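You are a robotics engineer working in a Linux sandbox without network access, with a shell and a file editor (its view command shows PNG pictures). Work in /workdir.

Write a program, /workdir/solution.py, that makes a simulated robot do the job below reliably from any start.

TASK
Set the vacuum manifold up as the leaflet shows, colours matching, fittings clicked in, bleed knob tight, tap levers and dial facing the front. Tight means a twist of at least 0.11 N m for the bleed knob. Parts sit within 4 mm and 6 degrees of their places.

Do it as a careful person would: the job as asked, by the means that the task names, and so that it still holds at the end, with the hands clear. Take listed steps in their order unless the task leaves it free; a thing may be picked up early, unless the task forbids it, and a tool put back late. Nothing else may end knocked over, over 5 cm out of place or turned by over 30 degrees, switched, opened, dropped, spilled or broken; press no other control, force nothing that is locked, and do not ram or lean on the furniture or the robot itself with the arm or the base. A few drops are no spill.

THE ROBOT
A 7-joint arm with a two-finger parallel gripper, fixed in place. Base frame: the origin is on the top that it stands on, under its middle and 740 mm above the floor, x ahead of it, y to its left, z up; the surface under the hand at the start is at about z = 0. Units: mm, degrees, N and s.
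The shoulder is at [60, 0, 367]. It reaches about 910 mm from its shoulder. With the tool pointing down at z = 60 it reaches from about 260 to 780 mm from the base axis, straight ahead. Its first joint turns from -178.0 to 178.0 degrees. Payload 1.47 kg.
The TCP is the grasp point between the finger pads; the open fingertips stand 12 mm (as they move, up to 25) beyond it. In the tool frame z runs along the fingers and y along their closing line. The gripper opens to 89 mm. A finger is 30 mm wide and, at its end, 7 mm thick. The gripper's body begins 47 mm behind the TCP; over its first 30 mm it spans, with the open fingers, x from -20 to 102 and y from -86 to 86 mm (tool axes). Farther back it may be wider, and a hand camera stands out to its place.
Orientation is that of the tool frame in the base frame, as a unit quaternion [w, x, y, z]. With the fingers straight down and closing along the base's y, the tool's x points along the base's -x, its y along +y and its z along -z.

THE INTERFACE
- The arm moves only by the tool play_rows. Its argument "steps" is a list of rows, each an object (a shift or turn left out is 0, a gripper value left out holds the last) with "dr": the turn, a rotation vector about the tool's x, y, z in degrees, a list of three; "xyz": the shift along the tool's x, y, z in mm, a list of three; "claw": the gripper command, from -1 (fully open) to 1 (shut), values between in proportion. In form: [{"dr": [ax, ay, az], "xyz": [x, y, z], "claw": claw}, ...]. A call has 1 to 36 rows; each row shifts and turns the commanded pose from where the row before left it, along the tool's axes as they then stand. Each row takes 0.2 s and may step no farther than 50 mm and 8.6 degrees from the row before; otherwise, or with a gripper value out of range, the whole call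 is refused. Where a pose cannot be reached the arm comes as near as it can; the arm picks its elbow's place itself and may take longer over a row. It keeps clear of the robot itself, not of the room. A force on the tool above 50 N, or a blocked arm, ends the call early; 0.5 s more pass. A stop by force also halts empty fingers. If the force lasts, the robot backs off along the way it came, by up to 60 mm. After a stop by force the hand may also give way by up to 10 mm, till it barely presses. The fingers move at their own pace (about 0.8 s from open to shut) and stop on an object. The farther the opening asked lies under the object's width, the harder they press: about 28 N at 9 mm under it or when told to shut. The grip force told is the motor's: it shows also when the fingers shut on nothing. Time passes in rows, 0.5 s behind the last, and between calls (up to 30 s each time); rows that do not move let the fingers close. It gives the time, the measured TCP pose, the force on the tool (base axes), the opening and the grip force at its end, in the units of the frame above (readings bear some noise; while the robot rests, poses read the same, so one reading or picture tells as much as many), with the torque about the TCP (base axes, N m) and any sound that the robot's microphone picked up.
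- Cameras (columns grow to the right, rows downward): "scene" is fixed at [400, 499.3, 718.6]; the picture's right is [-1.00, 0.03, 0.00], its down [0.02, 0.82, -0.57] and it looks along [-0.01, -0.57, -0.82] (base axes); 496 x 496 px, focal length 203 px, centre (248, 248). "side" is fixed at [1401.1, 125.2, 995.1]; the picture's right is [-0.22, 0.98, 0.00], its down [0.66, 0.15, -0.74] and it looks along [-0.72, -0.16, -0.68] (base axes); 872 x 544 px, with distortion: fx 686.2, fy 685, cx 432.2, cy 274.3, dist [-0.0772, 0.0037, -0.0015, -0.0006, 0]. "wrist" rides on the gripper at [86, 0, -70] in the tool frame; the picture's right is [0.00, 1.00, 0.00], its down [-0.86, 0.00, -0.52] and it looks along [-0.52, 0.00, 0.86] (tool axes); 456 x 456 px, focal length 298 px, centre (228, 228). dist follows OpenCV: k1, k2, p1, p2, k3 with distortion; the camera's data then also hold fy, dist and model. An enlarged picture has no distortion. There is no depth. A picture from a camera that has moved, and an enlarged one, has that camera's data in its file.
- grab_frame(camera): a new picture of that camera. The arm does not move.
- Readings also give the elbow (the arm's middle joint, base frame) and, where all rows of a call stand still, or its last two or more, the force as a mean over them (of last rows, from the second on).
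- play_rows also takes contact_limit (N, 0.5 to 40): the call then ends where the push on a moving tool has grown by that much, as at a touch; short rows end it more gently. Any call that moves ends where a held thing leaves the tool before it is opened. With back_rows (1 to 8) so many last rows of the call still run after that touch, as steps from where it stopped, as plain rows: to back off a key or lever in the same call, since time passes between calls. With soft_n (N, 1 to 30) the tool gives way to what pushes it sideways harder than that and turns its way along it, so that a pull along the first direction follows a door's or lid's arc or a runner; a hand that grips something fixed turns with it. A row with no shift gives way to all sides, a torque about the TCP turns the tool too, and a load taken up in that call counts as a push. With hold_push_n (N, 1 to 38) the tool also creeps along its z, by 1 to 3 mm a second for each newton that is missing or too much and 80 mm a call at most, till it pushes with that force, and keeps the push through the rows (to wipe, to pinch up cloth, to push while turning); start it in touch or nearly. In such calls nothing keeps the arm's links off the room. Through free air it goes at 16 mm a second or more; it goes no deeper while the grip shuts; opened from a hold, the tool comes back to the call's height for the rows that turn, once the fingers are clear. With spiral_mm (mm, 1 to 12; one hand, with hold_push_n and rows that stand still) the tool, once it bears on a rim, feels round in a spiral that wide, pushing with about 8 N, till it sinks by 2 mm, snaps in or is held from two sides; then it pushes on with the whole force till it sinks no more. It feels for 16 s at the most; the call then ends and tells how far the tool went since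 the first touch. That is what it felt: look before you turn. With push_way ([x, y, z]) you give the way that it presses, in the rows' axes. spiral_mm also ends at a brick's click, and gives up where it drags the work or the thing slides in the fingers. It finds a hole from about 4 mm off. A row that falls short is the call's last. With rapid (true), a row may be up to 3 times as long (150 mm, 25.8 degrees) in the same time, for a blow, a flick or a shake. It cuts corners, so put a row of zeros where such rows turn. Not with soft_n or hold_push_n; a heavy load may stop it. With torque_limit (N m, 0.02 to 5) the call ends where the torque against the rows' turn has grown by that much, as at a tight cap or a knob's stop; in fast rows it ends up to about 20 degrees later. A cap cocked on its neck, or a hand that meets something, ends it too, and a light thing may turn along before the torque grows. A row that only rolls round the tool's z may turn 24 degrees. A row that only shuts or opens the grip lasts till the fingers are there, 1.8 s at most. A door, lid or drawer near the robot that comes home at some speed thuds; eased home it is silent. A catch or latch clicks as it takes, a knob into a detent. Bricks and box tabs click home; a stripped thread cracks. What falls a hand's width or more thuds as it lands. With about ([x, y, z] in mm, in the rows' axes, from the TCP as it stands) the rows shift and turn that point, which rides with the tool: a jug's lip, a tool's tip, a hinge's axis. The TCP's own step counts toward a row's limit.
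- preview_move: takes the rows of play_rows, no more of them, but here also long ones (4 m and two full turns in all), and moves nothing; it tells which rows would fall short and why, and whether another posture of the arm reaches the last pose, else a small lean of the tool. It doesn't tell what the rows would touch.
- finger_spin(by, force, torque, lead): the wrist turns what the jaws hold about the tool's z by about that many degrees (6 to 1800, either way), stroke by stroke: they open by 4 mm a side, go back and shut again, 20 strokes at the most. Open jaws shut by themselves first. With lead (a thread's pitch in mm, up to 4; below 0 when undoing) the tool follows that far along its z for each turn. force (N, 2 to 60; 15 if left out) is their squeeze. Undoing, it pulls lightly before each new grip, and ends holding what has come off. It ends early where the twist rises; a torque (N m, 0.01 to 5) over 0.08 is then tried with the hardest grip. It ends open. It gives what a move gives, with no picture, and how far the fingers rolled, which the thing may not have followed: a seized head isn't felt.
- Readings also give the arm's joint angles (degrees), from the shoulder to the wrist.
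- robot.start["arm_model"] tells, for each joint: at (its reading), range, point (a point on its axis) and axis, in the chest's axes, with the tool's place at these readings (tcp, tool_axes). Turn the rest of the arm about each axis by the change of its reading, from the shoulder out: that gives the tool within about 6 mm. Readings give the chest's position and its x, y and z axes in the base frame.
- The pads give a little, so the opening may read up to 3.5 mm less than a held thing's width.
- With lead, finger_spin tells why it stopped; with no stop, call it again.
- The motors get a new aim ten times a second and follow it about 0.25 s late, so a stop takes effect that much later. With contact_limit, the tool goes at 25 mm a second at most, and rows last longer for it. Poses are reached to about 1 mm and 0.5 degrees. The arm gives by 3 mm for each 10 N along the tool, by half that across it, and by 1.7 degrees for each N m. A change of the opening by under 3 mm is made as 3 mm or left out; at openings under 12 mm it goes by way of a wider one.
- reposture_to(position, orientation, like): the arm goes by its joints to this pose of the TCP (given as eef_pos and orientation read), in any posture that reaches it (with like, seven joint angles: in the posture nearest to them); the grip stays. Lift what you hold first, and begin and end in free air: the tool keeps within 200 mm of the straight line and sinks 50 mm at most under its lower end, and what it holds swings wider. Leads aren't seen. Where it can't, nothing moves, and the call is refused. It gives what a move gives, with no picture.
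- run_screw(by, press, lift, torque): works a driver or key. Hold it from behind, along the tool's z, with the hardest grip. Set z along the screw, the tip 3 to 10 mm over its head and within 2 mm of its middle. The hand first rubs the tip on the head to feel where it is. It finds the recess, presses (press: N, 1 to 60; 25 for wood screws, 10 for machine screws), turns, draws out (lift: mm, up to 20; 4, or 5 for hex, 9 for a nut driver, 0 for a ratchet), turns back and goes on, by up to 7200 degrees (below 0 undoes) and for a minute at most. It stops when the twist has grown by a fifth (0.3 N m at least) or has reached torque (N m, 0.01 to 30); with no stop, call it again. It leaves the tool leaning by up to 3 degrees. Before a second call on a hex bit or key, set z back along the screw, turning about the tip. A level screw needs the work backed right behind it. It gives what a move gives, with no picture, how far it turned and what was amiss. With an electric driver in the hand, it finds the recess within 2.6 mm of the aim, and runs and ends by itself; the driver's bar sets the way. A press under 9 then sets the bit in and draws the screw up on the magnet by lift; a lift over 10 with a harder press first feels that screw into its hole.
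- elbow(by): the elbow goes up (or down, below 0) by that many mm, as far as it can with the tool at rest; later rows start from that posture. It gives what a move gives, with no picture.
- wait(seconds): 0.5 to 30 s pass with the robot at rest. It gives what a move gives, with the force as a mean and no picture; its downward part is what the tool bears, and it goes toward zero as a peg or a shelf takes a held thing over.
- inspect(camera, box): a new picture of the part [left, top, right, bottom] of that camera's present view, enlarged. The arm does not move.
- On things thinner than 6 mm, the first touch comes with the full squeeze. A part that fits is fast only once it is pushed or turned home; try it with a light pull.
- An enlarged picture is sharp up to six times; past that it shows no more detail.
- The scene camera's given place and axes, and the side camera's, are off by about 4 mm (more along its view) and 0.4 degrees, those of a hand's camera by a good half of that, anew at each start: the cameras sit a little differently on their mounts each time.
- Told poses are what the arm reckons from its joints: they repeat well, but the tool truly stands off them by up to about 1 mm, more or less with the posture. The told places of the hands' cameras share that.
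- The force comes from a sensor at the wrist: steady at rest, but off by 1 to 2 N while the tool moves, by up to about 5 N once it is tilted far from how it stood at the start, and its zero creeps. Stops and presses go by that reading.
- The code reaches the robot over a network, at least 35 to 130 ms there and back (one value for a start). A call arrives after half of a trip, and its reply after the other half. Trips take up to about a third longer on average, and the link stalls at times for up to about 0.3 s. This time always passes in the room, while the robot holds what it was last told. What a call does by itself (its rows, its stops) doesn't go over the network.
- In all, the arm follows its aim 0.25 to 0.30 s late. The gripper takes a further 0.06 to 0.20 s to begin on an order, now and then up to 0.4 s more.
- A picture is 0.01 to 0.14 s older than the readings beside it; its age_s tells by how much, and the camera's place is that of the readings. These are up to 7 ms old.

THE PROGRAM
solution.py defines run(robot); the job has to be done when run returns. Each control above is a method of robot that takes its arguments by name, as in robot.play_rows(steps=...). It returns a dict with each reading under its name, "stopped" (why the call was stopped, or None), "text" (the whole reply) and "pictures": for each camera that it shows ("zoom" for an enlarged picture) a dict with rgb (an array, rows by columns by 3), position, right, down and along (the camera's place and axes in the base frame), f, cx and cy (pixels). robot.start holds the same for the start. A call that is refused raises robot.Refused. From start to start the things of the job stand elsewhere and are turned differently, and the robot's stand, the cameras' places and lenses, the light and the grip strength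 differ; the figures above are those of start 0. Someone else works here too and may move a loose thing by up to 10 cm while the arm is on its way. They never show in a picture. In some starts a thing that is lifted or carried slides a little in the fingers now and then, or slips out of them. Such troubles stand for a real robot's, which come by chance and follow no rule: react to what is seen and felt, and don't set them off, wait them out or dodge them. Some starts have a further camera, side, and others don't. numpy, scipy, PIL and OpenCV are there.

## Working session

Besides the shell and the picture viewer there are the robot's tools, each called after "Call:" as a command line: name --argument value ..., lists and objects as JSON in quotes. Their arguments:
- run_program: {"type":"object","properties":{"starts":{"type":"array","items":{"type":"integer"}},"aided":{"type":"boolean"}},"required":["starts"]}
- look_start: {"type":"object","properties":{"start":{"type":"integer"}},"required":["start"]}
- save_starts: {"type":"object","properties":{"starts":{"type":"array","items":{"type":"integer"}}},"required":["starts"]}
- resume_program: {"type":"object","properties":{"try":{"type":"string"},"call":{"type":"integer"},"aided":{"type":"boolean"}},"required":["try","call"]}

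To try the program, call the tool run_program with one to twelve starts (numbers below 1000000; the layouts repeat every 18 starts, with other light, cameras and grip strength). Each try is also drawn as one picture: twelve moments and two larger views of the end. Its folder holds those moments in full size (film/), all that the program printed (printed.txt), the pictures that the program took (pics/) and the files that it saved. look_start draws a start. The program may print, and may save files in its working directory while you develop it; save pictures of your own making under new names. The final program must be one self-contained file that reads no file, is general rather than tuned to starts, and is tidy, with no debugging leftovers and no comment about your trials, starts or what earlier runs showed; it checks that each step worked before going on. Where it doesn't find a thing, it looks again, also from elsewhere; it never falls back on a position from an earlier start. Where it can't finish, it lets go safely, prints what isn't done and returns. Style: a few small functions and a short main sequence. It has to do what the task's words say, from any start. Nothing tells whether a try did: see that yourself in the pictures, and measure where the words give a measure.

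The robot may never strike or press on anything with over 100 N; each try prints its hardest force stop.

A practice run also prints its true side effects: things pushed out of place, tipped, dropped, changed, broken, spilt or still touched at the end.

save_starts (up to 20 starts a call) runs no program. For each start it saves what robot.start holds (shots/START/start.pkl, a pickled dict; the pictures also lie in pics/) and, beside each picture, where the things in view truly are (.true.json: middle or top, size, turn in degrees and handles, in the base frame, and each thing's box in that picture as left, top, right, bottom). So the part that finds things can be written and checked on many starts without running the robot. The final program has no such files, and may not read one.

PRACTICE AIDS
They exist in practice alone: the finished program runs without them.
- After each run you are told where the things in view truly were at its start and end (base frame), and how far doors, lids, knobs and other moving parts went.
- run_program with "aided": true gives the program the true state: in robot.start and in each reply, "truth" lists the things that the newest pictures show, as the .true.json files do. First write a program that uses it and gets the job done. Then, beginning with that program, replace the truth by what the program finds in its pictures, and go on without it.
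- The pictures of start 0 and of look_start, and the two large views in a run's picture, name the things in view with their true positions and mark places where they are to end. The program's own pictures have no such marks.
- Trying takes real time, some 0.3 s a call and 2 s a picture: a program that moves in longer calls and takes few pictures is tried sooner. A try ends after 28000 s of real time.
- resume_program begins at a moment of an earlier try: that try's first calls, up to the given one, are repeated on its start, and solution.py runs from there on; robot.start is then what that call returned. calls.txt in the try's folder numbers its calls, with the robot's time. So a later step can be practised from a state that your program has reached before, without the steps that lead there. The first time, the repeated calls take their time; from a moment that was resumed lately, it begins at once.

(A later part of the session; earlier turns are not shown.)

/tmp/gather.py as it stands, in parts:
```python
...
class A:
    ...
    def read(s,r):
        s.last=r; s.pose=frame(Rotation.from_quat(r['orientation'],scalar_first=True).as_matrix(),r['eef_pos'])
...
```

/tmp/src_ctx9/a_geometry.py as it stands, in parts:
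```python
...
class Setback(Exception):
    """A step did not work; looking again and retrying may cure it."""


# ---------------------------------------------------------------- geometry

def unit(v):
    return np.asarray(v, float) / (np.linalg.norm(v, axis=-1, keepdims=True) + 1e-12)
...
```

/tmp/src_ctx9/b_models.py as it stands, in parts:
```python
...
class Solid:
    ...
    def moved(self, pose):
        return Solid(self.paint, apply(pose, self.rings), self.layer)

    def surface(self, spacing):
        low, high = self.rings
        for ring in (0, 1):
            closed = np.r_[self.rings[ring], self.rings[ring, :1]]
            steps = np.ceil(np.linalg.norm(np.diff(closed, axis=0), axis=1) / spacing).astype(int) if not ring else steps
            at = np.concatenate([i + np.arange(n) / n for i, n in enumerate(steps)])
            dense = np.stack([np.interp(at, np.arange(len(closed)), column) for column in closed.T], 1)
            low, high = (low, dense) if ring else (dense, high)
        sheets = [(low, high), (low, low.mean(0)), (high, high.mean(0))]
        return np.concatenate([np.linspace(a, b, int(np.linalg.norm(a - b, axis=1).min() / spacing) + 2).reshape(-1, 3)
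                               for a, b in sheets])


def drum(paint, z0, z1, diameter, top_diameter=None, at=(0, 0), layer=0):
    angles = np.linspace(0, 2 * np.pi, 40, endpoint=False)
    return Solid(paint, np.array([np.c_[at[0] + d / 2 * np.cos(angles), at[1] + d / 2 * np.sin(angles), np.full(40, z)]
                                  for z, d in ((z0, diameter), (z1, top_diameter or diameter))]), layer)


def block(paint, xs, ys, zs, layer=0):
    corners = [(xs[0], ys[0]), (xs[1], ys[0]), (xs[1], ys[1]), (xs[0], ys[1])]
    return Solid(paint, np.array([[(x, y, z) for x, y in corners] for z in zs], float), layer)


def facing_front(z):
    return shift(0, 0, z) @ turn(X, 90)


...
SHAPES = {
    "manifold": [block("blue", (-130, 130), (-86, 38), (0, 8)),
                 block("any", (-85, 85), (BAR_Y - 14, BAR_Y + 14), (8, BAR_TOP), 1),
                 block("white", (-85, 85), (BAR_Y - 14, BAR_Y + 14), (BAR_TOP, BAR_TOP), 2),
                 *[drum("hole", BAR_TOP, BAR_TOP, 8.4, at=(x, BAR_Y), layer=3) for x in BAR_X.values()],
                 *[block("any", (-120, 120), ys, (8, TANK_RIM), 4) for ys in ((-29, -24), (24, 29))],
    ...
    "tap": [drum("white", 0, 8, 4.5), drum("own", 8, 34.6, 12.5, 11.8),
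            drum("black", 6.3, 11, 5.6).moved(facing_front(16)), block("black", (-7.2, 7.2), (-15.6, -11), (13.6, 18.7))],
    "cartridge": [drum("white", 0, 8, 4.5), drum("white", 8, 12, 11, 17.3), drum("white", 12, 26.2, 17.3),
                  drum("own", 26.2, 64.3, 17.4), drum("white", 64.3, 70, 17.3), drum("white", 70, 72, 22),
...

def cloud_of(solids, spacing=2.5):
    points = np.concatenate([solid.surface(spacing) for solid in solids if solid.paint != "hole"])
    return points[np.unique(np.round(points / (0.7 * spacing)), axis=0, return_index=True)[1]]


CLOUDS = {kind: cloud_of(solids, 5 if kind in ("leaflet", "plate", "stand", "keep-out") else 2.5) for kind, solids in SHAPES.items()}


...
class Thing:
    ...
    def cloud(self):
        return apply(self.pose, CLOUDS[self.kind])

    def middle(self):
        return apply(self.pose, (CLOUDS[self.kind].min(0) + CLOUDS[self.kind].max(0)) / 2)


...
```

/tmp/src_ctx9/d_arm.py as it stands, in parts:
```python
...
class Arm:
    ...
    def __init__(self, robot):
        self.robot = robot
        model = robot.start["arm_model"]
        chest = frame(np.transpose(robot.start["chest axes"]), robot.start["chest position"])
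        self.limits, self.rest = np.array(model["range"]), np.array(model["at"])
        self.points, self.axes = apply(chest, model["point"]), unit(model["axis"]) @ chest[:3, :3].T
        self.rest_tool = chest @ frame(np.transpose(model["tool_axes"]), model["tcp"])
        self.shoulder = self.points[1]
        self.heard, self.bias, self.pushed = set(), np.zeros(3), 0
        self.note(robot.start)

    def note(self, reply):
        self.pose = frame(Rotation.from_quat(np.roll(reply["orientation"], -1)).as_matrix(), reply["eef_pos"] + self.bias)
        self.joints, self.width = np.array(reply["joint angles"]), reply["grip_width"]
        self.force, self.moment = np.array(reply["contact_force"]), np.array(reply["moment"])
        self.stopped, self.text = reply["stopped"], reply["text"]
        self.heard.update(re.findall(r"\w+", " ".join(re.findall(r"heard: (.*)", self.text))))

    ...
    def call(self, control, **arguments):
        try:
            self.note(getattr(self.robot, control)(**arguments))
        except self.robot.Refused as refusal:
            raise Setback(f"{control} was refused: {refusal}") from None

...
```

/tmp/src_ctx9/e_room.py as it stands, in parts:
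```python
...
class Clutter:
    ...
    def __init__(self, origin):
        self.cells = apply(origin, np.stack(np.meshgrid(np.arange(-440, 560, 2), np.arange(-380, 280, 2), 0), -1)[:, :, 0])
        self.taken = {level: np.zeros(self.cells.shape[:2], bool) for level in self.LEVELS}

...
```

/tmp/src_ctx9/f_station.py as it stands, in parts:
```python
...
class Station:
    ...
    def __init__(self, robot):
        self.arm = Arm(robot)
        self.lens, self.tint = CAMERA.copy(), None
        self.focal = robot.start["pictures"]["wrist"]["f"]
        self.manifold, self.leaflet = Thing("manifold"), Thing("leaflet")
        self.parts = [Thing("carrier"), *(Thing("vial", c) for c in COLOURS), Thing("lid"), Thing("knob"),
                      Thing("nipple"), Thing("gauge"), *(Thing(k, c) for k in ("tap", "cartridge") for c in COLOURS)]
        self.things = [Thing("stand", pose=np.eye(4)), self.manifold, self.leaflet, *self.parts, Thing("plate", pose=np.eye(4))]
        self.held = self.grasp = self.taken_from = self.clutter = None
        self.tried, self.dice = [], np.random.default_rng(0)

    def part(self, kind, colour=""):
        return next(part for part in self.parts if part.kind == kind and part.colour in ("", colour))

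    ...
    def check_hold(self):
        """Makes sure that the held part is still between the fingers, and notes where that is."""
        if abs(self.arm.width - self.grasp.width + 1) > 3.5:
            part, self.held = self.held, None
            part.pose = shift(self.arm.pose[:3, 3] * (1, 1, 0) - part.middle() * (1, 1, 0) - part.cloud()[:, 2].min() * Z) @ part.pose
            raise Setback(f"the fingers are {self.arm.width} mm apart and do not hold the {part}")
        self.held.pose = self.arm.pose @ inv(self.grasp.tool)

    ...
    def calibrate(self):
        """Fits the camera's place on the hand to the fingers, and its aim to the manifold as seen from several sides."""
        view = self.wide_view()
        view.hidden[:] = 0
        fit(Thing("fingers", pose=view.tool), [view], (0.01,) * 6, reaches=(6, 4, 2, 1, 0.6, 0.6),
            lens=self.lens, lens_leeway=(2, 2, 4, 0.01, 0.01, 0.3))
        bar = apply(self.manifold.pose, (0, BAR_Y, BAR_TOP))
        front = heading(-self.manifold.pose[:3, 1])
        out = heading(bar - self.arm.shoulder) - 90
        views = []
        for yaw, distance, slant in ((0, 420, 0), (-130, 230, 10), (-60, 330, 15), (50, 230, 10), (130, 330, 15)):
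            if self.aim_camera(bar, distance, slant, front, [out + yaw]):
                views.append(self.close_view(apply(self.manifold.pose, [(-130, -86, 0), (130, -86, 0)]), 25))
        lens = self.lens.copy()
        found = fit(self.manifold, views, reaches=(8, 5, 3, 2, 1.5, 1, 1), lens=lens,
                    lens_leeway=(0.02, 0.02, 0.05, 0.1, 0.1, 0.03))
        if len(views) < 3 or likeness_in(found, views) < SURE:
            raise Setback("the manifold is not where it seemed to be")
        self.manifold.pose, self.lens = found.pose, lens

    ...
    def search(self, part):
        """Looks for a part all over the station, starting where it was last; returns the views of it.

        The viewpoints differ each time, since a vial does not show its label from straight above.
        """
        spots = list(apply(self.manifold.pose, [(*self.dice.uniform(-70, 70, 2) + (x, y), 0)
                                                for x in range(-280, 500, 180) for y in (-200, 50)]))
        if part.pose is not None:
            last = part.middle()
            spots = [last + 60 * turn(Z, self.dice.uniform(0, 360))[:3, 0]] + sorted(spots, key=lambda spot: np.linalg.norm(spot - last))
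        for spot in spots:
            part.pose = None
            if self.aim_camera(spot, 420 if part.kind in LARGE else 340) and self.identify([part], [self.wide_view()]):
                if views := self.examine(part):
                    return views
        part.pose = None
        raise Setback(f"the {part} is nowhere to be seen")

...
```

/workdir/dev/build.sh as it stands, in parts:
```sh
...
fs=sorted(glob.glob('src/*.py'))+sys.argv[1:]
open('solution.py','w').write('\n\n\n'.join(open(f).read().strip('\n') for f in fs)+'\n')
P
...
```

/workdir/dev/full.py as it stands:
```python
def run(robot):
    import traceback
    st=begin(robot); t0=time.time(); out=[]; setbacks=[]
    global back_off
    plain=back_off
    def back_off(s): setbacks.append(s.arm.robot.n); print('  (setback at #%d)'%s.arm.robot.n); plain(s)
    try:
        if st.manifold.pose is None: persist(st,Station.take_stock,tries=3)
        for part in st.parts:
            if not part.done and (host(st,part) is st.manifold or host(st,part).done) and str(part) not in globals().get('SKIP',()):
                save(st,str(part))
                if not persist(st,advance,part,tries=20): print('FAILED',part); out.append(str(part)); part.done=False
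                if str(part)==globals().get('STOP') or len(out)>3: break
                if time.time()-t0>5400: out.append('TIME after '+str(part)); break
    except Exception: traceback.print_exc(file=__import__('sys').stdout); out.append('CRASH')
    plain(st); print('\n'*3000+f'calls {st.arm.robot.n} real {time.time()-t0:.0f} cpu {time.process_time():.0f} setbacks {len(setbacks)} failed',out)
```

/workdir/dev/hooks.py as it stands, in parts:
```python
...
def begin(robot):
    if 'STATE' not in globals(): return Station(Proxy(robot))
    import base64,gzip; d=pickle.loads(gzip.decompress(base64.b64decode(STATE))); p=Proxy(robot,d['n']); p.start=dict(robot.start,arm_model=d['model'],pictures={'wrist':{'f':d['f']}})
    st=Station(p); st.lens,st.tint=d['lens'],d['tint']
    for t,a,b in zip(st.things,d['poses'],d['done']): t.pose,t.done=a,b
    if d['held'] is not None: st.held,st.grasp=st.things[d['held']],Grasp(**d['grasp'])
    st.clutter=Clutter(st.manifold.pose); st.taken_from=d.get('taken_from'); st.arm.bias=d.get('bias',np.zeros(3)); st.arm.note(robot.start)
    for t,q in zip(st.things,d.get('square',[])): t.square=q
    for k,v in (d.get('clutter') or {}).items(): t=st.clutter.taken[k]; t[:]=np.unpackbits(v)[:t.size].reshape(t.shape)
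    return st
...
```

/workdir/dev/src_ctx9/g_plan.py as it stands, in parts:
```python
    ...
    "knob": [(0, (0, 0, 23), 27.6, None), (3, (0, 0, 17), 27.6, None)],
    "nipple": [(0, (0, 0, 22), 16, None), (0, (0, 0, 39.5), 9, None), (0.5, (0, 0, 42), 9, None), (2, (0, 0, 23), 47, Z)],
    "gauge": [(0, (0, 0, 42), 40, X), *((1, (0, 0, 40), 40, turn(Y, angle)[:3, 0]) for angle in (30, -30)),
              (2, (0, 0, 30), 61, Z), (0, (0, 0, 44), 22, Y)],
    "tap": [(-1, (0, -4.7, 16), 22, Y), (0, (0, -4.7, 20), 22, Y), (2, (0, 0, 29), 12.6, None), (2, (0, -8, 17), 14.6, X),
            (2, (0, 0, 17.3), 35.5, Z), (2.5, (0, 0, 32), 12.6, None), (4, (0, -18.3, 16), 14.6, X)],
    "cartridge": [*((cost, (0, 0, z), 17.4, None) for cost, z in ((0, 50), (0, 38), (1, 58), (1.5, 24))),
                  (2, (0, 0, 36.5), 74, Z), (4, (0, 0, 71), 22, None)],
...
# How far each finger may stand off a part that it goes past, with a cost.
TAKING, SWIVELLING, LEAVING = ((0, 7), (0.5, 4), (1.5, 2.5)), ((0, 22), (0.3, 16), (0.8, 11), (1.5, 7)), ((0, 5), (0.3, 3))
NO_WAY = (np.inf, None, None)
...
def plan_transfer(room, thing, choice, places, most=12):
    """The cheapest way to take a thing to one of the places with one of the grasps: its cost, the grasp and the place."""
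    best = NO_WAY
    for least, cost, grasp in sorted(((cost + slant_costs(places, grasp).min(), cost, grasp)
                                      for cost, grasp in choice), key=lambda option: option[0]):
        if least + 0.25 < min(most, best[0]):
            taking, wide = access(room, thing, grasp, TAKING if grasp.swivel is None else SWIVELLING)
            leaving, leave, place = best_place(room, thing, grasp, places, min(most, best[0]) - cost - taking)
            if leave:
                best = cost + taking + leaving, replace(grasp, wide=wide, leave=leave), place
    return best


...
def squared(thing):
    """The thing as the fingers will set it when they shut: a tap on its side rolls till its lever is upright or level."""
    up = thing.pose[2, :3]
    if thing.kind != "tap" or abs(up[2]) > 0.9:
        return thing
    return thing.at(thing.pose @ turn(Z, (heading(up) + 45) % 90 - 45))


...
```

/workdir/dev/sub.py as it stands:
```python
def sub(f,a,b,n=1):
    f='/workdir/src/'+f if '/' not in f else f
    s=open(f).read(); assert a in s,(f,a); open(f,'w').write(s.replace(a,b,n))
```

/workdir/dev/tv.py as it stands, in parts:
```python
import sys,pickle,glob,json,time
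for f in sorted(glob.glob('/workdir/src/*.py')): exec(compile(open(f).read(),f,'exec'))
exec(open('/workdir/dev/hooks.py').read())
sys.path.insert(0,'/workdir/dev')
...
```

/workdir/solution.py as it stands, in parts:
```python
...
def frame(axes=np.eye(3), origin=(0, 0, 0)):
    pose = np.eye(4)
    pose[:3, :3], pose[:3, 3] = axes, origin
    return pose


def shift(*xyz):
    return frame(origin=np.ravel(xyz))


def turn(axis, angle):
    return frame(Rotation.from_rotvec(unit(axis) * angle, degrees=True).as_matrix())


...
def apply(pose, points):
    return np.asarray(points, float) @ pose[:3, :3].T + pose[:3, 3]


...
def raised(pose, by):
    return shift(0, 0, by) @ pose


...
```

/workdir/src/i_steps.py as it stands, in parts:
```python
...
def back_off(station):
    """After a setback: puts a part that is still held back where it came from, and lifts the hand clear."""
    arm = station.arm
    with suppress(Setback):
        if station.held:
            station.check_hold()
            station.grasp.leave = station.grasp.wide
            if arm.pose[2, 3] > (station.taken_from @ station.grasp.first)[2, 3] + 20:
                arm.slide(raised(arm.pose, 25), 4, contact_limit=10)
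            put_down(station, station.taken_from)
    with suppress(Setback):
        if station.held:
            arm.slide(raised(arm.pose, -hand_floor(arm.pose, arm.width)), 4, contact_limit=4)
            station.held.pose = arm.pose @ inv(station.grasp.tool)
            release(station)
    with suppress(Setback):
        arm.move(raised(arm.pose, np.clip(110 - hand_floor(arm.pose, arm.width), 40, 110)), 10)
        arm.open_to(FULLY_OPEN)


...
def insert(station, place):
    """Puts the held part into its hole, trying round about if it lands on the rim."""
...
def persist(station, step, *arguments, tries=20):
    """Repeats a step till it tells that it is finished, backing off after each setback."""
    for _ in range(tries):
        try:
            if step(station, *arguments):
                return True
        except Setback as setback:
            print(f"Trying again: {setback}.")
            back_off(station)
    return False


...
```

```bash
cd /workdir; python3 - <<'P'
exec(open('/workdir/dev/sub.py').read())
sub('b_models.py','''        low, high = self.rings
        for ring in (0, 1):
            closed = np.r_[self.rings[ring], self.rings[ring, :1]]
            steps = np.ceil(np.linalg.norm(np.diff(closed, axis=0), axis=1) / spacing).astype(int) if not ring else steps
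            at = np.concatenate([i + np.arange(n) / n for i, n in enumerate(steps)])
            dense = np.stack([np.interp(at, np.arange(len(closed)), column) for column in closed.T], 1)
            low, high = (low, dense) if ring else (dense, high)
        sheets = [(low, high), (low, low.mean(0)), (high, high.mean(0))]
        return np.concatenate([np.linspace(a, b, int(np.linalg.norm(a - b, axis=1).min() / spacing) + 2).reshape(-1, 3)
                               for a, b in sheets])
''','''        closed = np.concatenate([self.rings, self.rings[:, :1]], 1)
        steps = np.ceil(np.linalg.norm(np.diff(closed[0], axis=0), axis=1) / spacing).astype(int)
        at = np.concatenate([i + np.arange(n) / n for i, n in enumerate(steps)])
        low, high = (np.stack([np.interp(at, np.arange(len(ring)), column) for column in ring.T], 1) for ring in closed)
        sheets = [(low, high), (low, low.mean(0)), (high, high.mean(0))]
        return np.concatenate([np.linspace(a, b, int(np.linalg.norm(a - b, axis=1).min() / spacing) + 2).reshape(-1, 3)
                               for a, b in sheets])
''')
sub('b_models.py','''            drum("black", 6.3, 11, 5.6).moved(facing_front(16)), block("black", (-7.2, 7.2), (-15.6, -11), (13.6, 18.7))],''',
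'''            drum("black", 6.3, 11, 5.6).moved(facing_front(16)),
            block("black", (-7.2, 7.2), (-15.6, -11), (13.6, 18.7))],''')
sub('b_models.py','''CLOUDS = {kind: cloud_of(solids, 5 if kind in ("leaflet", "plate", "stand", "keep-out") else 2.5) for kind, solids in SHAPES.items()}''',
'''CLOUDS = {kind: cloud_of(solids, 5 if kind in ("leaflet", "plate", "stand", "keep-out") else 2.5)
          for kind, solids in SHAPES.items()}''')
sub('b_models.py','def cloud_of(solids, spacing=2.5):','def cloud_of(solids, spacing):')
sub('d_arm.py','''        self.pose = frame(Rotation.from_quat(np.roll(reply["orientation"], -1)).as_matrix(), reply["eef_pos"] + self.bias)
''','''        axes = Rotation.from_quat(np.roll(reply["orientation"], -1)).as_matrix()
        self.pose = frame(axes, reply["eef_pos"] + self.bias)
''')
sub('d_arm.py','self.note(robot.start)','self.read(robot.start)')
sub('d_arm.py','def note(self, reply):','def read(self, reply):')
sub('d_arm.py','self.note(getattr','self.read(getattr')
sub('d_arm.py','''        self.force, self.moment = np.array(reply["contact_force"]), np.array(reply["moment"])
        self.stopped, self.text = reply["stopped"], reply["text"]
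''','''        self.force, self.stopped, self.text = np.array(reply["contact_force"]), reply["stopped"], reply["text"]
''')
sub('/workdir/dev/hooks.py','st.arm.note(robot.start)','st.arm.read(robot.start)')
sub('e_room.py','''        self.cells = apply(origin, np.stack(np.meshgrid(np.arange(-440, 560, 2), np.arange(-380, 280, 2), 0), -1)[:, :, 0])
''','''        grid = np.stack(np.meshgrid(np.arange(-440, 560, 2), np.arange(-380, 280, 2), 0), -1)
        self.cells = apply(origin, grid[:, :, 0])
''')
sub('f_station.py','''        self.things = [Thing("stand", pose=np.eye(4)), self.manifold, self.leaflet, *self.parts, Thing("plate", pose=np.eye(4))]
''','''        stand, plate = Thing("stand", pose=np.eye(4)), Thing("plate", pose=np.eye(4))
        self.things = [stand, self.manifold, self.leaflet, *self.parts, plate]
''')
sub('f_station.py','''            part.pose = shift(self.arm.pose[:3, 3] * (1, 1, 0) - part.middle() * (1, 1, 0) - part.cloud()[:, 2].min() * Z) @ part.pose
''','''            under_hand = shift((self.arm.pose[:3, 3] - part.middle()) * (1, 1, 0)) @ part.pose
            part.pose = raised(under_hand, -part.cloud()[:, 2].min())
''')
sub('f_station.py','''"""Fits the camera's place on the hand to the fingers, and its aim to the manifold as seen from several sides."""''',
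'''"""Fits the camera's place on the hand to the fingers, and its aim to the manifold seen from several sides."""''')
sub('f_station.py','''            spots = [last + 60 * turn(Z, self.dice.uniform(0, 360))[:3, 0]] + sorted(spots, key=lambda spot: np.linalg.norm(spot - last))
''','''            spots.sort(key=lambda spot: np.linalg.norm(spot - last))
            spots.insert(0, last + 60 * turn(Z, self.dice.uniform(0, 360))[:3, 0])
''')
sub('g_plan.py','''    "nipple": [(0, (0, 0, 22), 16, None), (0, (0, 0, 39.5), 9, None), (0.5, (0, 0, 42), 9, None), (2, (0, 0, 23), 47, Z)],''',
'''    "nipple": [(0, (0, 0, 22), 16, None), (0, (0, 0, 39.5), 9, None), (0.5, (0, 0, 42), 9, None),
               (2, (0, 0, 23), 47, Z)],''')
sub('g_plan.py','''    "tap": [(-1, (0, -4.7, 16), 22, Y), (0, (0, -4.7, 20), 22, Y), (2, (0, 0, 29), 12.6, None), (2, (0, -8, 17), 14.6, X),
            (2, (0, 0, 17.3), 35.5, Z), (2.5, (0, 0, 32), 12.6, None), (4, (0, -18.3, 16), 14.6, X)],''',
'''    "tap": [(-1, (0, -4.7, 16), 22, Y), (0, (0, -4.7, 20), 22, Y), (2, (0, 0, 29), 12.6, None),
            (2, (0, -8, 17), 14.6, X), (2, (0, 0, 17.3), 35.5, Z), (2.5, (0, 0, 32), 12.6, None),
            (4, (0, -18.3, 16), 14.6, X)],''')
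sub('g_plan.py','''TAKING, SWIVELLING, LEAVING = ((0, 7), (0.5, 4), (1.5, 2.5)), ((0, 22), (0.3, 16), (0.8, 11), (1.5, 7)), ((0, 5), (0.3, 3))''',
'''TAKING = (0, 7), (0.5, 4), (1.5, 2.5)
SWIVELLING = (0, 22), (0.3, 16), (0.8, 11), (1.5, 7)
LEAVING = (0, 5), (0.3, 3)''')
sub('g_plan.py','''"""The cheapest way to take a thing to one of the places with one of the grasps: its cost, the grasp and the place."""''',
'''"""The cheapest way to take a thing to one of the places with one of the grasps: its cost, grasp and place."""''')
sub('g_plan.py','''"""The thing as the fingers will set it when they shut: a tap on its side rolls till its lever is upright or level."""''',
'''"""The thing as the shutting fingers will set it: a tap on its side rolls till its lever is upright or level."""''')
sub('i_steps.py','''    """Repeats a step till it tells that it is finished, backing off after each setback."""''',
'''    """Repeats a step till it tells that it is finished, backing off after a setback or a view that makes no sense."""''')
sub('i_steps.py','except Setback as setback:\n            print(f"Trying','except (Setback, ValueError, cv2.error) as setback:\n            print(f"Trying')
P
awk 'length>120{print FILENAME":"FNR": "length}' src/*.py; grep -n "moment" src/*.py dev/hooks.py dev/full.py | grep -v moments
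cat > dev/final.sh <<'E'
#!/bin/bash
# builds the clean solution.py: src without the note*() hook lines
cd /workdir; python3 - <<'P'
import glob,re,ast
s='\n\n\n'.join(open(f).read().strip('\n') for f in sorted(glob.glob('src/*.py')))+'\n'
s=re.sub(r'(?m)^ +note(_\w+)?\(.*\n','',s)
ast.parse(s); open('solution.py','w').write(s)
P
wc -l solution.py; grep -n "note[_(]" solution.py
E
chmod +x dev/final.sh; dev/final.sh; cat > /tmp/lint.py <<'P'
import ast,builtins,collections,re
s=open('/workdir/solution.py').read(); T=ast.parse(s)
# unused locals / args, unused globals, undefined names
for f in ast.walk(T):
    if isinstance(f,ast.FunctionDef):
        st={n.id for n in ast.walk(f) if isinstance(n,ast.Name) and isinstance(n.ctx,ast.Store)}|{a.arg for a in f.args.args}
        ld={n.id for n in ast.walk(f) if isinstance(n,ast.Name) and isinstance(n.ctx,ast.Load)}
        if st-ld-{'_','self'}: print('unused in',f.name,st-ld-{'_','self'})
words=collections.Counter(re.findall(r'\w+',s))
defs=[n.name for n in ast.walk(T) if isinstance(n,(ast.FunctionDef,ast.ClassDef))]+[t.id for n in T.body if isinstance(n,ast.Assign) for x in n.targets for t in ast.walk(x) if isinstance(t,ast.Name)]
print('once only',[d for d in defs if words[d]<2])
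allst={n.id for n in ast.walk(T) if isinstance(n,ast.Name) and isinstance(n.ctx,ast.Store)}|{a.arg for n in ast.walk(T) if isinstance(n,ast.arguments) for a in n.args+[x for x in(n.vararg,n.kwarg) if x]}|set(defs)|{(a.asname or a.name) for n in ast.walk(T) if isinstance(n,(ast.Import,ast.ImportFrom)) for a in n.names}|{n.name for n in ast.walk(T) if isinstance(n,ast.ExceptHandler)}
print('undefined',{n.id for n in ast.walk(T) if isinstance(n,ast.Name)}-allst-set(dir(builtins)))
at=collections.Counter(n.attr for n in ast.walk(T) if isinstance(n,ast.Attribute) and isinstance(n.ctx,ast.Load))
print('attrs never read',{n.attr for n in ast.walk(T) if isinstance(n,ast.Attribute) and isinstance(n.ctx,ast.Store)}-set(at))
print(len([1 for n in ast.walk(T) if isinstance(n,ast.FunctionDef)]),'functions; longest',sorted([(n.end_lineno-n.lineno+1,n.name) for n in ast.walk(T) if isinstance(n,ast.FunctionDef)])[-5:])
P
cp /tmp/lint.py dev/lint.py; python3 dev/lint.py
python3 - <<'P'
import glob,numpy as np
def load(d):
    g={}
    for f in sorted(glob.glob(d+'/*.py')): exec(open(f).read(),g)
    return g
import sys,types
a=load('/tmp/src_ctx9') ; b=load('/workdir/src')
print(all(np.allclose(a['CLOUDS'][k],b['CLOUDS'][k]) for k in a['CLOUDS']))
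P
```

```text
dev/hooks.py:36:    return ' | '.join(l for l in text.split('\n') if l.split(':')[0] not in('eef_pos','orientation','contact_force','moment','grip_width','grasp_force','joint angles','elbow','chest position','chest axes','joints allow a turn about the tool\'s z of'))
1785 solution.py
once only ['run', '__str__']
undefined {'tries'}
attrs never read set()
164 functions; longest [(26, 'find_edges'), (26, 'outline_samples'), (26, 'tighten'), (30, 'likeness'), (33, 'fit')]
True
```

```bash
cd /workdir; python3 - <<'P'
exec(open('/workdir/dev/sub.py').read())
sub('a_geometry.py','''    """A step did not work; looking again and retrying may cure it."""
''','''    """A step did not work; looking again and retrying may cure it."""


# A picture in which nothing can be fitted counts as a setback too.
SETBACKS = Setback, ValueError, cv2.error
''')
sub('i_steps.py','except (Setback, ValueError, cv2.error) as setback:','except SETBACKS as setback:')
sub('i_steps.py','backing off after a setback or a view that makes no sense.','backing off after each setback.')
sub('i_steps.py','with suppress(Setback):','with suppress(*SETBACKS):',3)
P
grep -n "suppress" src/i_steps.py; dev/build.sh dev/hooks.py dev/full.py; df -h /workdir | tail -1; du -sh runs
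```

```text
83:    with suppress(*SETBACKS):
90:    with suppress(*SETBACKS):
95:    with suppress(*SETBACKS):
1895 solution.py
/dev/vda        252G  9.2G   72G  12% /
7.4G	runs
```

Call:
run_program --starts '[66,67,68,69,70,71,72,73]'

```text
start 66: the program ran to its end; ended at 3055 s after 1925 calls; force stops 1, the hardest at 50 N; side effects: none; picture: runs/045_start66/film.png
truly, at the start (base frame, mm): vial carrier middle [241.0, 88.0, 38.0], turned 41.0 degrees; manifold lid middle [307.0, 21.0, 22.0], turned 48.0 degrees; red vial middle [677.0, -449.0, 30.0], turned -154.0 degrees; yellow vial middle [601.0, -375.0, 30.0], turned -20.0 degrees; green vial middle [750.0, -350.0, 30.0], turned -150.0 degrees; blue vial middle [360.0, -251.0, 30.0], turned 70.0 degrees; red tap middle [710.0, -197.0, 28.0], turned -43.0 degrees; red cartridge middle [825.0, -218.0, 9.0], turned 69.0 degrees; yellow tap middle [674.0, -235.0, 28.0], turned -43.0 degrees; yellow cartridge middle [505.0, -446.0, 9.0], turned -137.0 degrees; green tap middle [638.0, -273.0, 28.0], turned -43.0 degrees; green cartridge middle [832.0, -173.0, 9.0], turned 14.0 degrees; blue tap middle [602.0, -311.0, 28.0], turned -43.0 degrees; blue cartridge middle [566.0, 13.0, 9.0], turned -134.0 degrees; brass hose nipple middle [291.0, -194.0, 8.0], turned 159.0 degrees; small dial gauge middle [481.0, -410.0, 11.0], turned -168.0 degrees
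truly, at the end (base frame, mm): vial carrier middle [517.0, -49.0, 55.0], turned 135.0 degrees; manifold lid middle [516.0, -48.0, 99.0], turned -45.0 degrees; red vial middle [460.0, 8.0, 51.0], turned 71.0 degrees; yellow vial middle [491.0, -24.0, 51.0], turned 57.0 degrees; green vial middle [542.0, -74.0, 51.0], turned 99.0 degrees; blue vial middle [573.0, -106.0, 51.0], turned 159.0 degrees; red tap middle [456.0, 5.0, 130.0], turned -46.0 degrees; red cartridge middle [459.0, 8.0, 175.0], turned -82.0 degrees; yellow tap middle [656.0, -261.0, 28.0], turned 7.0 degrees; yellow cartridge middle [505.0, -446.0, 9.0], turned -137.0 degrees; green tap middle [538.0, -77.0, 130.0], turned -45.0 degrees; green cartridge middle [541.0, -74.0, 175.0], turned -47.0 degrees; blue tap middle [569.0, -109.0, 130.0], turned -45.0 degrees; blue cartridge middle [572.0, -105.0, 175.0], turned 23.0 degrees; brass hose nipple middle [425.0, -48.0, 45.0], turned -89.0 degrees; small dial gauge middle [471.0, -94.0, 53.0], turned -45.0 degrees



































































































































































































































































































































































































































































































































































































































































































































































































































































































































































































































































































































































































































































































































































































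

































































































































































































































































































































































































































































































































































































































































































































































































































































































































































































































































































































calls 1925 real 3069 cpu 441 setbacks 18 failed ['yellow tap']

start 67: the program ran to its end; ended at 2311 s after 1526 calls; force stops 1, the hardest at 50 N; side effects: none; picture: runs/045_start67/film.png
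truly, at the start (base frame, mm): vial carrier middle [212.0, 137.0, 38.0], turned 36.0 degrees; manifold lid middle [295.0, 89.0, 22.0], turned 47.0 degrees; red vial middle [409.0, 83.0, 30.0], turned 86.0 degrees; yellow vial middle [692.0, -333.0, 30.0], turned 43.0 degrees; green vial middle [754.0, -360.0, 30.0], turned 62.0 degrees; blue vial middle [590.0, -51.0, 30.0], turned 177.0 degrees; red tap middle [658.0, -178.0, 28.0], turned -43.0 degrees; red cartridge middle [772.0, -197.0, 9.0], turned -12.0 degrees; yellow tap middle [623.0, -217.0, 28.0], turned -43.0 degrees; yellow cartridge middle [412.0, -272.0, 9.0], turned 57.0 degrees; green tap middle [588.0, -255.0, 28.0], turned -43.0 degrees; green cartridge middle [498.0, -417.0, 8.0], turned 109.0 degrees; blue tap middle [528.0, -322.0, 7.0], turned 48.0 degrees; blue cartridge middle [747.0, -272.0, 9.0], turned 76.0 degrees; brass hose nipple middle [442.0, -227.0, 8.0], turned 78.0 degrees; small dial gauge middle [534.0, -1.0, 11.0], turned -43.0 degrees
truly, at the end (base frame, mm): vial carrier middle [446.0, -47.0, 55.0], turned -45.0 degrees; manifold lid middle [446.0, -47.0, 99.0], turned -45.0 degrees; red vial middle [391.0, 10.0, 51.0], turned 111.0 degrees; yellow vial middle [421.0, -21.0, 51.0], turned 116.0 degrees; green vial middle [471.0, -72.0, 51.0], turned -42.0 degrees; blue vial middle [503.0, -104.0, 51.0], turned -113.0 degrees; red tap middle [386.0, 6.0, 130.0], turned -45.0 degrees; red cartridge middle [389.0, 10.0, 175.0], turned 30.0 degrees; yellow tap middle [417.0, -25.0, 130.0], turned -45.0 degrees; yellow cartridge middle [421.0, -21.0, 175.0], turned 23.0 degrees; green tap middle [468.0, -76.0, 130.0], turned -45.0 degrees; green cartridge middle [471.0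, -72.0, 175.0], turned 8.0 degrees; blue tap middle [499.0, -107.0, 130.0], turned -46.0 degrees; blue cartridge middle [502.0, -103.0, 175.0], turned -21.0 degrees; brass hose nipple middle [354.0, -47.0, 45.0], turned -131.0 degrees; small dial gauge middle [401.0, -94.0, 53.0], turned -45.0 degrees
















































































































































































































































































































































































































































































































































































































































































































































































































































































































































































































































































































































































































































































































































































































































































































































































































































































































































































































































































































































































































































































































































































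

































































































































































































































































































































































calls 1526 real 2345 cpu 226 setbacks 1 failed []

start 68: the program ran to its end; ended at 2257 s after 1469 calls; force stops 2, the hardest at 51 N; side effects: none; picture: runs/045_start68/film.png
truly, at the start (base frame, mm): vial carrier middle [253.0, -760.0, 38.0], turned -179.0 degrees; manifold lid middle [167.0, -653.0, 22.0], turned 177.0 degrees; red vial middle [-116.0, -185.0, 30.0], turned 43.0 degrees; yellow vial middle [301.0, -13.0, 30.0], turned 153.0 degrees; green vial middle [24.0, -343.0, 30.0], turned 138.0 degrees; blue vial middle [258.0, -587.0, 30.0], turned 41.0 degrees; red tap middle [58.0, -191.0, 28.0], turned 89.0 degrees; red cartridge middle [338.0, -381.0, 9.0], turned 77.0 degrees; yellow tap middle [110.0, -192.0, 28.0], turned 89.0 degrees; yellow cartridge middle [292.0, -180.0, 9.0], turned 95.0 degrees; green tap middle [162.0, -193.0, 28.0], turned 89.0 degrees; green cartridge middle [259.0, -22.0, 9.0], turned 57.0 degrees; blue tap middle [214.0, -194.0, 28.0], turned 89.0 degrees; blue cartridge middle [255.0, -213.0, 9.0], turned -119.0 degrees; brass hose nipple middle [294.0, -344.0, 8.0], turned 156.0 degrees; small dial gauge middle [378.0, -518.0, 11.0], turned 166.0 degrees
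truly, at the end (base frame, mm): vial carrier middle [118.0, -449.0, 55.0], turned 90.0 degrees; manifold lid middle [117.0, -449.0, 99.0], turned 90.0 degrees; red vial middle [117.0, -529.0, 51.0], turned 172.0 degrees; yellow vial middle [117.0, -485.0, 51.0], turned 155.0 degrees; green vial middle [118.0, -413.0, 51.0], turned -87.0 degrees; blue vial middle [118.0, -370.0, 51.0], turned 109.0 degrees; red tap middle [122.0, -529.0, 130.0], turned 89.0 degrees; red cartridge middle [117.0, -529.0, 175.0], turned -171.0 degrees; yellow tap middle [122.0, -485.0, 130.0], turned 90.0 degrees; yellow cartridge middle [117.0, -485.0, 175.0], turned 150.0 degrees; green tap middle [122.0, -413.0, 130.0], turned 89.0 degrees; green cartridge middle [117.0, -413.0, 175.0], turned -8.0 degrees; blue tap middle [122.0, -369.0, 130.0], turned 90.0 degrees; blue cartridge middle [116.0, -368.0, 175.0], turned -16.0 degrees; brass hose nipple middle [183.0, -516.0, 45.0], turned -45.0 degrees; small dial gauge middle [182.0, -450.0, 53.0], turned 90.0 degrees

















































































































































































































































































































































































































































































































































































































































































































































































































































































































































































































































































































































































































































































































































































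
































































































































































































































































































































































































































































































































































































































































































































































































































































































































































































































































































































































calls 1469 real 2295 cpu 211 setbacks 1 failed []

start 69: the program ran to its end; ended at 2573 s after 1593 calls; force stops 0; side effects: none; picture: runs/045_start69/film.png
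truly, at the start (base frame, mm): vial carrier middle [54.0, 411.0, 38.0], turned 89.0 degrees; manifold lid middle [138.0, 341.0, 22.0], turned 87.0 degrees; red vial middle [755.0, 295.0, 30.0], turned 122.0 degrees; yellow vial middle [241.0, 123.0, 30.0], turned 51.0 degrees; green vial middle [374.0, 406.0, 30.0], turned -43.0 degrees; blue vial middle [537.0, 119.0, 30.0], turned 70.0 degrees; red tap middle [594.0, 371.0, 28.0], turned -2.0 degrees; red cartridge middle [736.0, 163.0, 9.0], turned -25.0 degrees; yellow tap middle [593.0, 319.0, 28.0], turned -2.0 degrees; yellow cartridge middle [635.0, 291.0, 8.0], turned 170.0 degrees; green tap middle [591.0, 267.0, 28.0], turned -2.0 degrees; green cartridge middle [705.0, 396.0, 9.0], turned 99.0 degrees; blue tap middle [589.0, 215.0, 28.0], turned -2.0 degrees; blue cartridge middle [708.0, 322.0, 9.0], turned -105.0 degrees; brass hose nipple middle [294.0, 154.0, 8.0], turned -85.0 degrees; small dial gauge middle [441.0, 86.0, 11.0], turned 157.0 degrees
truly, at the end (base frame, mm): vial carrier middle [351.0, 329.0, 55.0], turned 180.0 degrees; manifold lid middle [351.0, 332.0, 99.0], turned 0.0 degrees; red vial middle [270.0, 330.0, 51.0], turned 11.0 degrees; yellow vial middle [315.0, 330.0, 51.0], turned 105.0 degrees; green vial middle [387.0, 329.0, 51.0], turned -12.0 degrees; blue vial middle [431.0, 329.0, 51.0], turned 130.0 degrees; red tap middle [271.0, 327.0, 130.0], turned -1.0 degrees; red cartridge middle [271.0, 332.0, 175.0], turned 106.0 degrees; yellow tap middle [315.0, 327.0, 130.0], turned 0.0 degrees; yellow cartridge middle [315.0, 332.0, 175.0], turned 83.0 degrees; green tap middle [387.0, 327.0, 130.0], turned 1.0 degrees; green cartridge middle [387.0, 332.0, 175.0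], turned 68.0 degrees; blue tap middle [431.0, 327.0, 130.0], turned 0.0 degrees; blue cartridge middle [432.0, 335.0, 175.0], turned 82.0 degrees; brass hose nipple middle [284.0, 267.0, 45.0], turned -60.0 degrees; small dial gauge middle [350.0, 267.0, 53.0], turned 0.0 degrees





































































































































































































































































































































































































































































































































































































































































































































































































































































































































































































































































































































































































































































































































































































































































































































































































































































































































































































































































































































































































































































































































































































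












































































































































































































































































































































calls 1593 real 2571 cpu 279 setbacks 1 failed []

start 70: the program ran to its end; ended at 2478 s after 1522 calls; force stops 0; side effects: none; picture: runs/045_start70/film.png
truly, at the start (base frame, mm): vial carrier middle [131.0, 331.0, 38.0], turned 87.0 degrees; manifold lid middle [213.0, 242.0, 22.0], turned 96.0 degrees; red vial middle [583.0, 435.0, 30.0], turned -21.0 degrees; yellow vial middle [426.0, 57.0, 30.0], turned -92.0 degrees; green vial middle [488.0, 80.0, 30.0], turned -146.0 degrees; blue vial middle [787.0, 398.0, 30.0], turned 110.0 degrees; red tap middle [661.0, 255.0, 28.0], turned -3.0 degrees; red cartridge middle [796.0, 338.0, 9.0], turned -37.0 degrees; yellow tap middle [659.0, 203.0, 28.0], turned -3.0 degrees; yellow cartridge middle [654.0, 318.0, 8.0], turned 42.0 degrees; green tap middle [656.0, 151.0, 28.0], turned -3.0 degrees; green cartridge middle [542.0, 426.0, 9.0], turned -2.0 degrees; blue tap middle [653.0, 99.0, 28.0], turned -3.0 degrees; blue cartridge middle [798.0, 239.0, 9.0], turned 2.0 degrees; brass hose nipple middle [430.0, 423.0, 8.0], turned -168.0 degrees; small dial gauge middle [387.0, 126.0, 11.0], turned -63.0 degrees
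truly, at the end (base frame, mm): vial carrier middle [400.0, 332.0, 55.0], turned 0.0 degrees; manifold lid middle [399.0, 331.0, 99.0], turned 0.0 degrees; red vial middle [320.0, 332.0, 51.0], turned 24.0 degrees; yellow vial middle [363.0, 333.0, 51.0], turned -23.0 degrees; green vial middle [436.0, 332.0, 51.0], turned -61.0 degrees; blue vial middle [479.0, 331.0, 51.0], turned -123.0 degrees; red tap middle [319.0, 326.0, 130.0], turned 0.0 degrees; red cartridge middle [319.0, 331.0, 175.0], turned 82.0 degrees; yellow tap middle [363.0, 326.0, 130.0], turned 1.0 degrees; yellow cartridge middle [363.0, 331.0, 175.0], turned 68.0 degrees; green tap middle [435.0, 326.0, 130.0], turned 1.0 degrees; green cartridge middle [435.0, 331.0, 175.0], turned 104.0 degrees; blue tap middle [479.0, 326.0, 130.0], turned 0.0 degrees; blue cartridge middle [479.0, 331.0, 175.0], turned -28.0 degrees; brass hose nipple middle [334.0, 267.0, 45.0], turned -95.0 degrees; small dial gauge middle [400.0, 267.0, 53.0], turned 0.0 degrees










































































































































































































































































































































































































































































































































































































































































































































































































































































































































































































































































































































































































































































































































































































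







































































































































































































































































































































































































































































































































































































































































































































































































































































































































































































































































































































calls 1522 real 2448 cpu 261 setbacks 0 failed []

start 71: the program ran to its end; ended at 2518 s after 1574 calls; force stops 1, the hardest at 50 N; side effects: none; picture: runs/045_start71/film.png
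truly, at the start (base frame, mm): vial carrier middle [-8.0, 308.0, 38.0], turned 93.0 degrees; manifold lid middle [116.0, 297.0, 22.0], turned 90.0 degrees; red vial middle [571.0, 132.0, 30.0], turned 34.0 degrees; yellow vial middle [581.0, 485.0, 30.0], turned 129.0 degrees; green vial middle [399.0, 194.0, 30.0], turned 20.0 degrees; blue vial middle [498.0, 66.0, 30.0], turned 17.0 degrees; red tap middle [536.0, 356.0, 28.0], turned 1.0 degrees; red cartridge middle [652.0, 231.0, 9.0], turned -93.0 degrees; yellow tap middle [537.0, 304.0, 28.0], turned 1.0 degrees; yellow cartridge middle [658.0, 432.0, 9.0], turned 0.0 degrees; green tap middle [538.0, 252.0, 28.0], turned 1.0 degrees; green cartridge middle [697.0, 275.0, 9.0], turned -178.0 degrees; blue tap middle [539.0, 200.0, 28.0], turned 1.0 degrees; blue cartridge middle [438.0, 103.0, 9.0], turned 87.0 degrees; brass hose nipple middle [262.0, 422.0, 8.0], turned -77.0 degrees; small dial gauge middle [326.0, 146.0, 11.0], turned 57.0 degrees
truly, at the end (base frame, mm): vial carrier middle [299.0, 332.0, 55.0], turned 0.0 degrees; manifold lid middle [298.0, 332.0, 99.0], turned 0.0 degrees; red vial middle [218.0, 333.0, 51.0], turned 109.0 degrees; yellow vial middle [262.0, 332.0, 51.0], turned 174.0 degrees; green vial middle [334.0, 332.0, 51.0], turned 75.0 degrees; blue vial middle [378.0, 330.0, 51.0], turned 102.0 degrees; red tap middle [218.0, 327.0, 130.0], turned -1.0 degrees; red cartridge middle [218.0, 332.0, 175.0], turned 52.0 degrees; yellow tap middle [262.0, 327.0, 130.0], turned -2.0 degrees; yellow cartridge middle [262.0, 332.0, 175.0], turned 75.0 degrees; green tap middle [334.0, 327.0, 130.0], turned 0.0 degrees; green cartridge middle [334.0, 331.0, 175.0], turned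 67.0 degrees; blue tap middle [378.0, 326.0, 130.0], turned -1.0 degrees; blue cartridge middle [378.0, 331.0, 175.0], turned 75.0 degrees; brass hose nipple middle [234.0, 267.0, 45.0], turned -93.0 degrees; small dial gauge middle [300.0, 266.0, 53.0], turned 0.0 degrees













































































































































































































































































































































































































































































































































































































































































































































































































































































































































































































































































































































































































































































































































































































































































































































































































































































































































































































































































































































































































































































































































































































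




































































































































































































































































































































calls 1574 real 2603 cpu 240 setbacks 0 failed []

start 72: the program ran to its end; ended at 12412 s after 5014 calls; force stops 0; side effects: none; picture: runs/045_start72/film.png
truly, at the start (base frame, mm): vial carrier middle [770.0, -81.0, 38.0], turned -94.0 degrees; manifold lid middle [678.0, -222.0, 22.0], turned -88.0 degrees; red vial middle [441.0, -41.0, 30.0], turned -175.0 degrees; yellow vial middle [477.0, 23.0, 30.0], turned -148.0 degrees; green vial middle [98.0, -160.0, 30.0], turned 165.0 degrees; blue vial middle [317.0, -25.0, 30.0], turned -172.0 degrees; red tap middle [263.0, -267.0, 28.0], turned 180.0 degrees; red cartridge middle [378.0, -349.0, 9.0], turned 39.0 degrees; yellow tap middle [263.0, -215.0, 28.0], turned 180.0 degrees; yellow cartridge middle [191.0, -353.0, 9.0], turned 19.0 degrees; green tap middle [263.0, -163.0, 28.0], turned 180.0 degrees; green cartridge middle [134.0, -255.0, 9.0], turned -128.0 degrees; blue tap middle [264.0, -111.0, 28.0], turned 180.0 degrees; blue cartridge middle [197.0, -53.0, 9.0], turned 124.0 degrees; brass hose nipple middle [481.0, -308.0, 8.0], turned 115.0 degrees; small dial gauge middle [347.0, 54.0, 11.0], turned 104.0 degrees
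truly, at the end (base frame, mm): vial carrier middle [499.0, -232.0, 55.0], turned 180.0 degrees; manifold lid middle [524.0, -233.0, 99.0], turned 180.0 degrees; red vial middle [441.0, -41.0, 30.0], turned -175.0 degrees; yellow vial middle [477.0, 23.0, 30.0], turned -148.0 degrees; green vial middle [98.0, -160.0, 30.0], turned 165.0 degrees; blue vial middle [317.0, -25.0, 30.0], turned -172.0 degrees; red tap middle [263.0, -267.0, 28.0], turned 180.0 degrees; red cartridge middle [378.0, -349.0, 9.0], turned 39.0 degrees; yellow tap middle [263.0, -215.0, 28.0], turned 180.0 degrees; yellow cartridge middle [191.0, -353.0, 9.0], turned 19.0 degrees; green tap middle [263.0, -163.0, 28.0], turned 180.0 degrees; green cartridge middle [134.0, -255.0, 9.0], turned -128.0 degrees; blue tap middle [264.0, -111.0, 28.0], turned 180.0 degrees; blue cartridge middle [197.0, -53.0, 9.0], turned 124.0 degrees; brass hose nipple middle [481.0, -308.0, 8.0], turned 115.0 degrees; small dial gauge middle [347.0, 54.0, 11.0], turned 104.0 degrees





























































































































































































































































































































































































































































































































































































































































































































































































































































































































































































































































































































































































































































































































































































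














































































































































































































































































































































































































































































































































































































































































































































































































































































































































































































































































































calls 5014 real 10738 cpu 259 setbacks 23 failed ['carrier', 'knob', 'TIME after knob']

start 73: the program ran to its end; ended at 2282 s after 1504 calls; force stops 0; side effects: none; picture: runs/045_start73/film.png
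truly, at the start (base frame, mm): vial carrier middle [268.0, 253.0, 38.0], turned 51.0 degrees; manifold lid middle [293.0, 132.0, 22.0], turned 48.0 degrees; red vial middle [520.0, 61.0, 30.0], turned -35.0 degrees; yellow vial middle [793.0, -235.0, 30.0], turned 6.0 degrees; green vial middle [570.0, 14.0, 30.0], turned -136.0 degrees; blue vial middle [320.0, -213.0, 30.0], turned -61.0 degrees; red tap middle [620.0, -186.0, 28.0], turned -41.0 degrees; red cartridge middle [382.0, -157.0, 9.0], turned 108.0 degrees; yellow tap middle [585.0, -225.0, 28.0], turned -41.0 degrees; yellow cartridge middle [449.0, -157.0, 9.0], turned 161.0 degrees; green tap middle [551.0, -264.0, 28.0], turned -41.0 degrees; green cartridge middle [743.0, -125.0, 9.0], turned -84.0 degrees; blue tap middle [520.0, -338.0, 11.0], turned 88.0 degrees; blue cartridge middle [451.0, -269.0, 9.0], turned 74.0 degrees; brass hose nipple middle [423.0, 143.0, 8.0], turned -117.0 degrees; small dial gauge middle [284.0, -99.0, 11.0], turned -111.0 degrees
truly, at the end (base frame, mm): vial carrier middle [446.0, 22.0, 55.0], turned -46.0 degrees; manifold lid middle [444.0, 22.0, 99.0], turned -45.0 degrees; red vial middle [390.0, 79.0, 51.0], turned -2.0 degrees; yellow vial middle [422.0, 47.0, 51.0], turned -75.0 degrees; green vial middle [472.0, -3.0, 51.0], turned -92.0 degrees; blue vial middle [502.0, -35.0, 51.0], turned 25.0 degrees; red tap middle [384.0, 75.0, 130.0], turned -46.0 degrees; red cartridge middle [388.0, 78.0, 175.0], turned 59.0 degrees; yellow tap middle [415.0, 44.0, 130.0], turned -44.0 degrees; yellow cartridge middle [419.0, 47.0, 175.0], turned 45.0 degrees; green tap middle [466.0, -7.0, 130.0], turned -45.0 degrees; green cartridge middle [470.0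, -3.0, 175.0], turned 0.0 degrees; blue tap middle [497.0, -38.0, 130.0], turned -44.0 degrees; blue cartridge middle [500.0, -34.0, 175.0], turned 15.0 degrees; brass hose nipple middle [354.0, 23.0, 45.0], turned -98.0 degrees; small dial gauge middle [401.0, -23.0, 53.0], turned -45.0 degrees






















































































































































































































































































































































































































































































































































































































































































































































































































































































































































































































































































































































































































































































































































































































































































































































































































































































































































































































































































































































































































































































































































































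



























































































































































































































































































































































calls 1504 real 2356 cpu 208 setbacks 0 failed []
```

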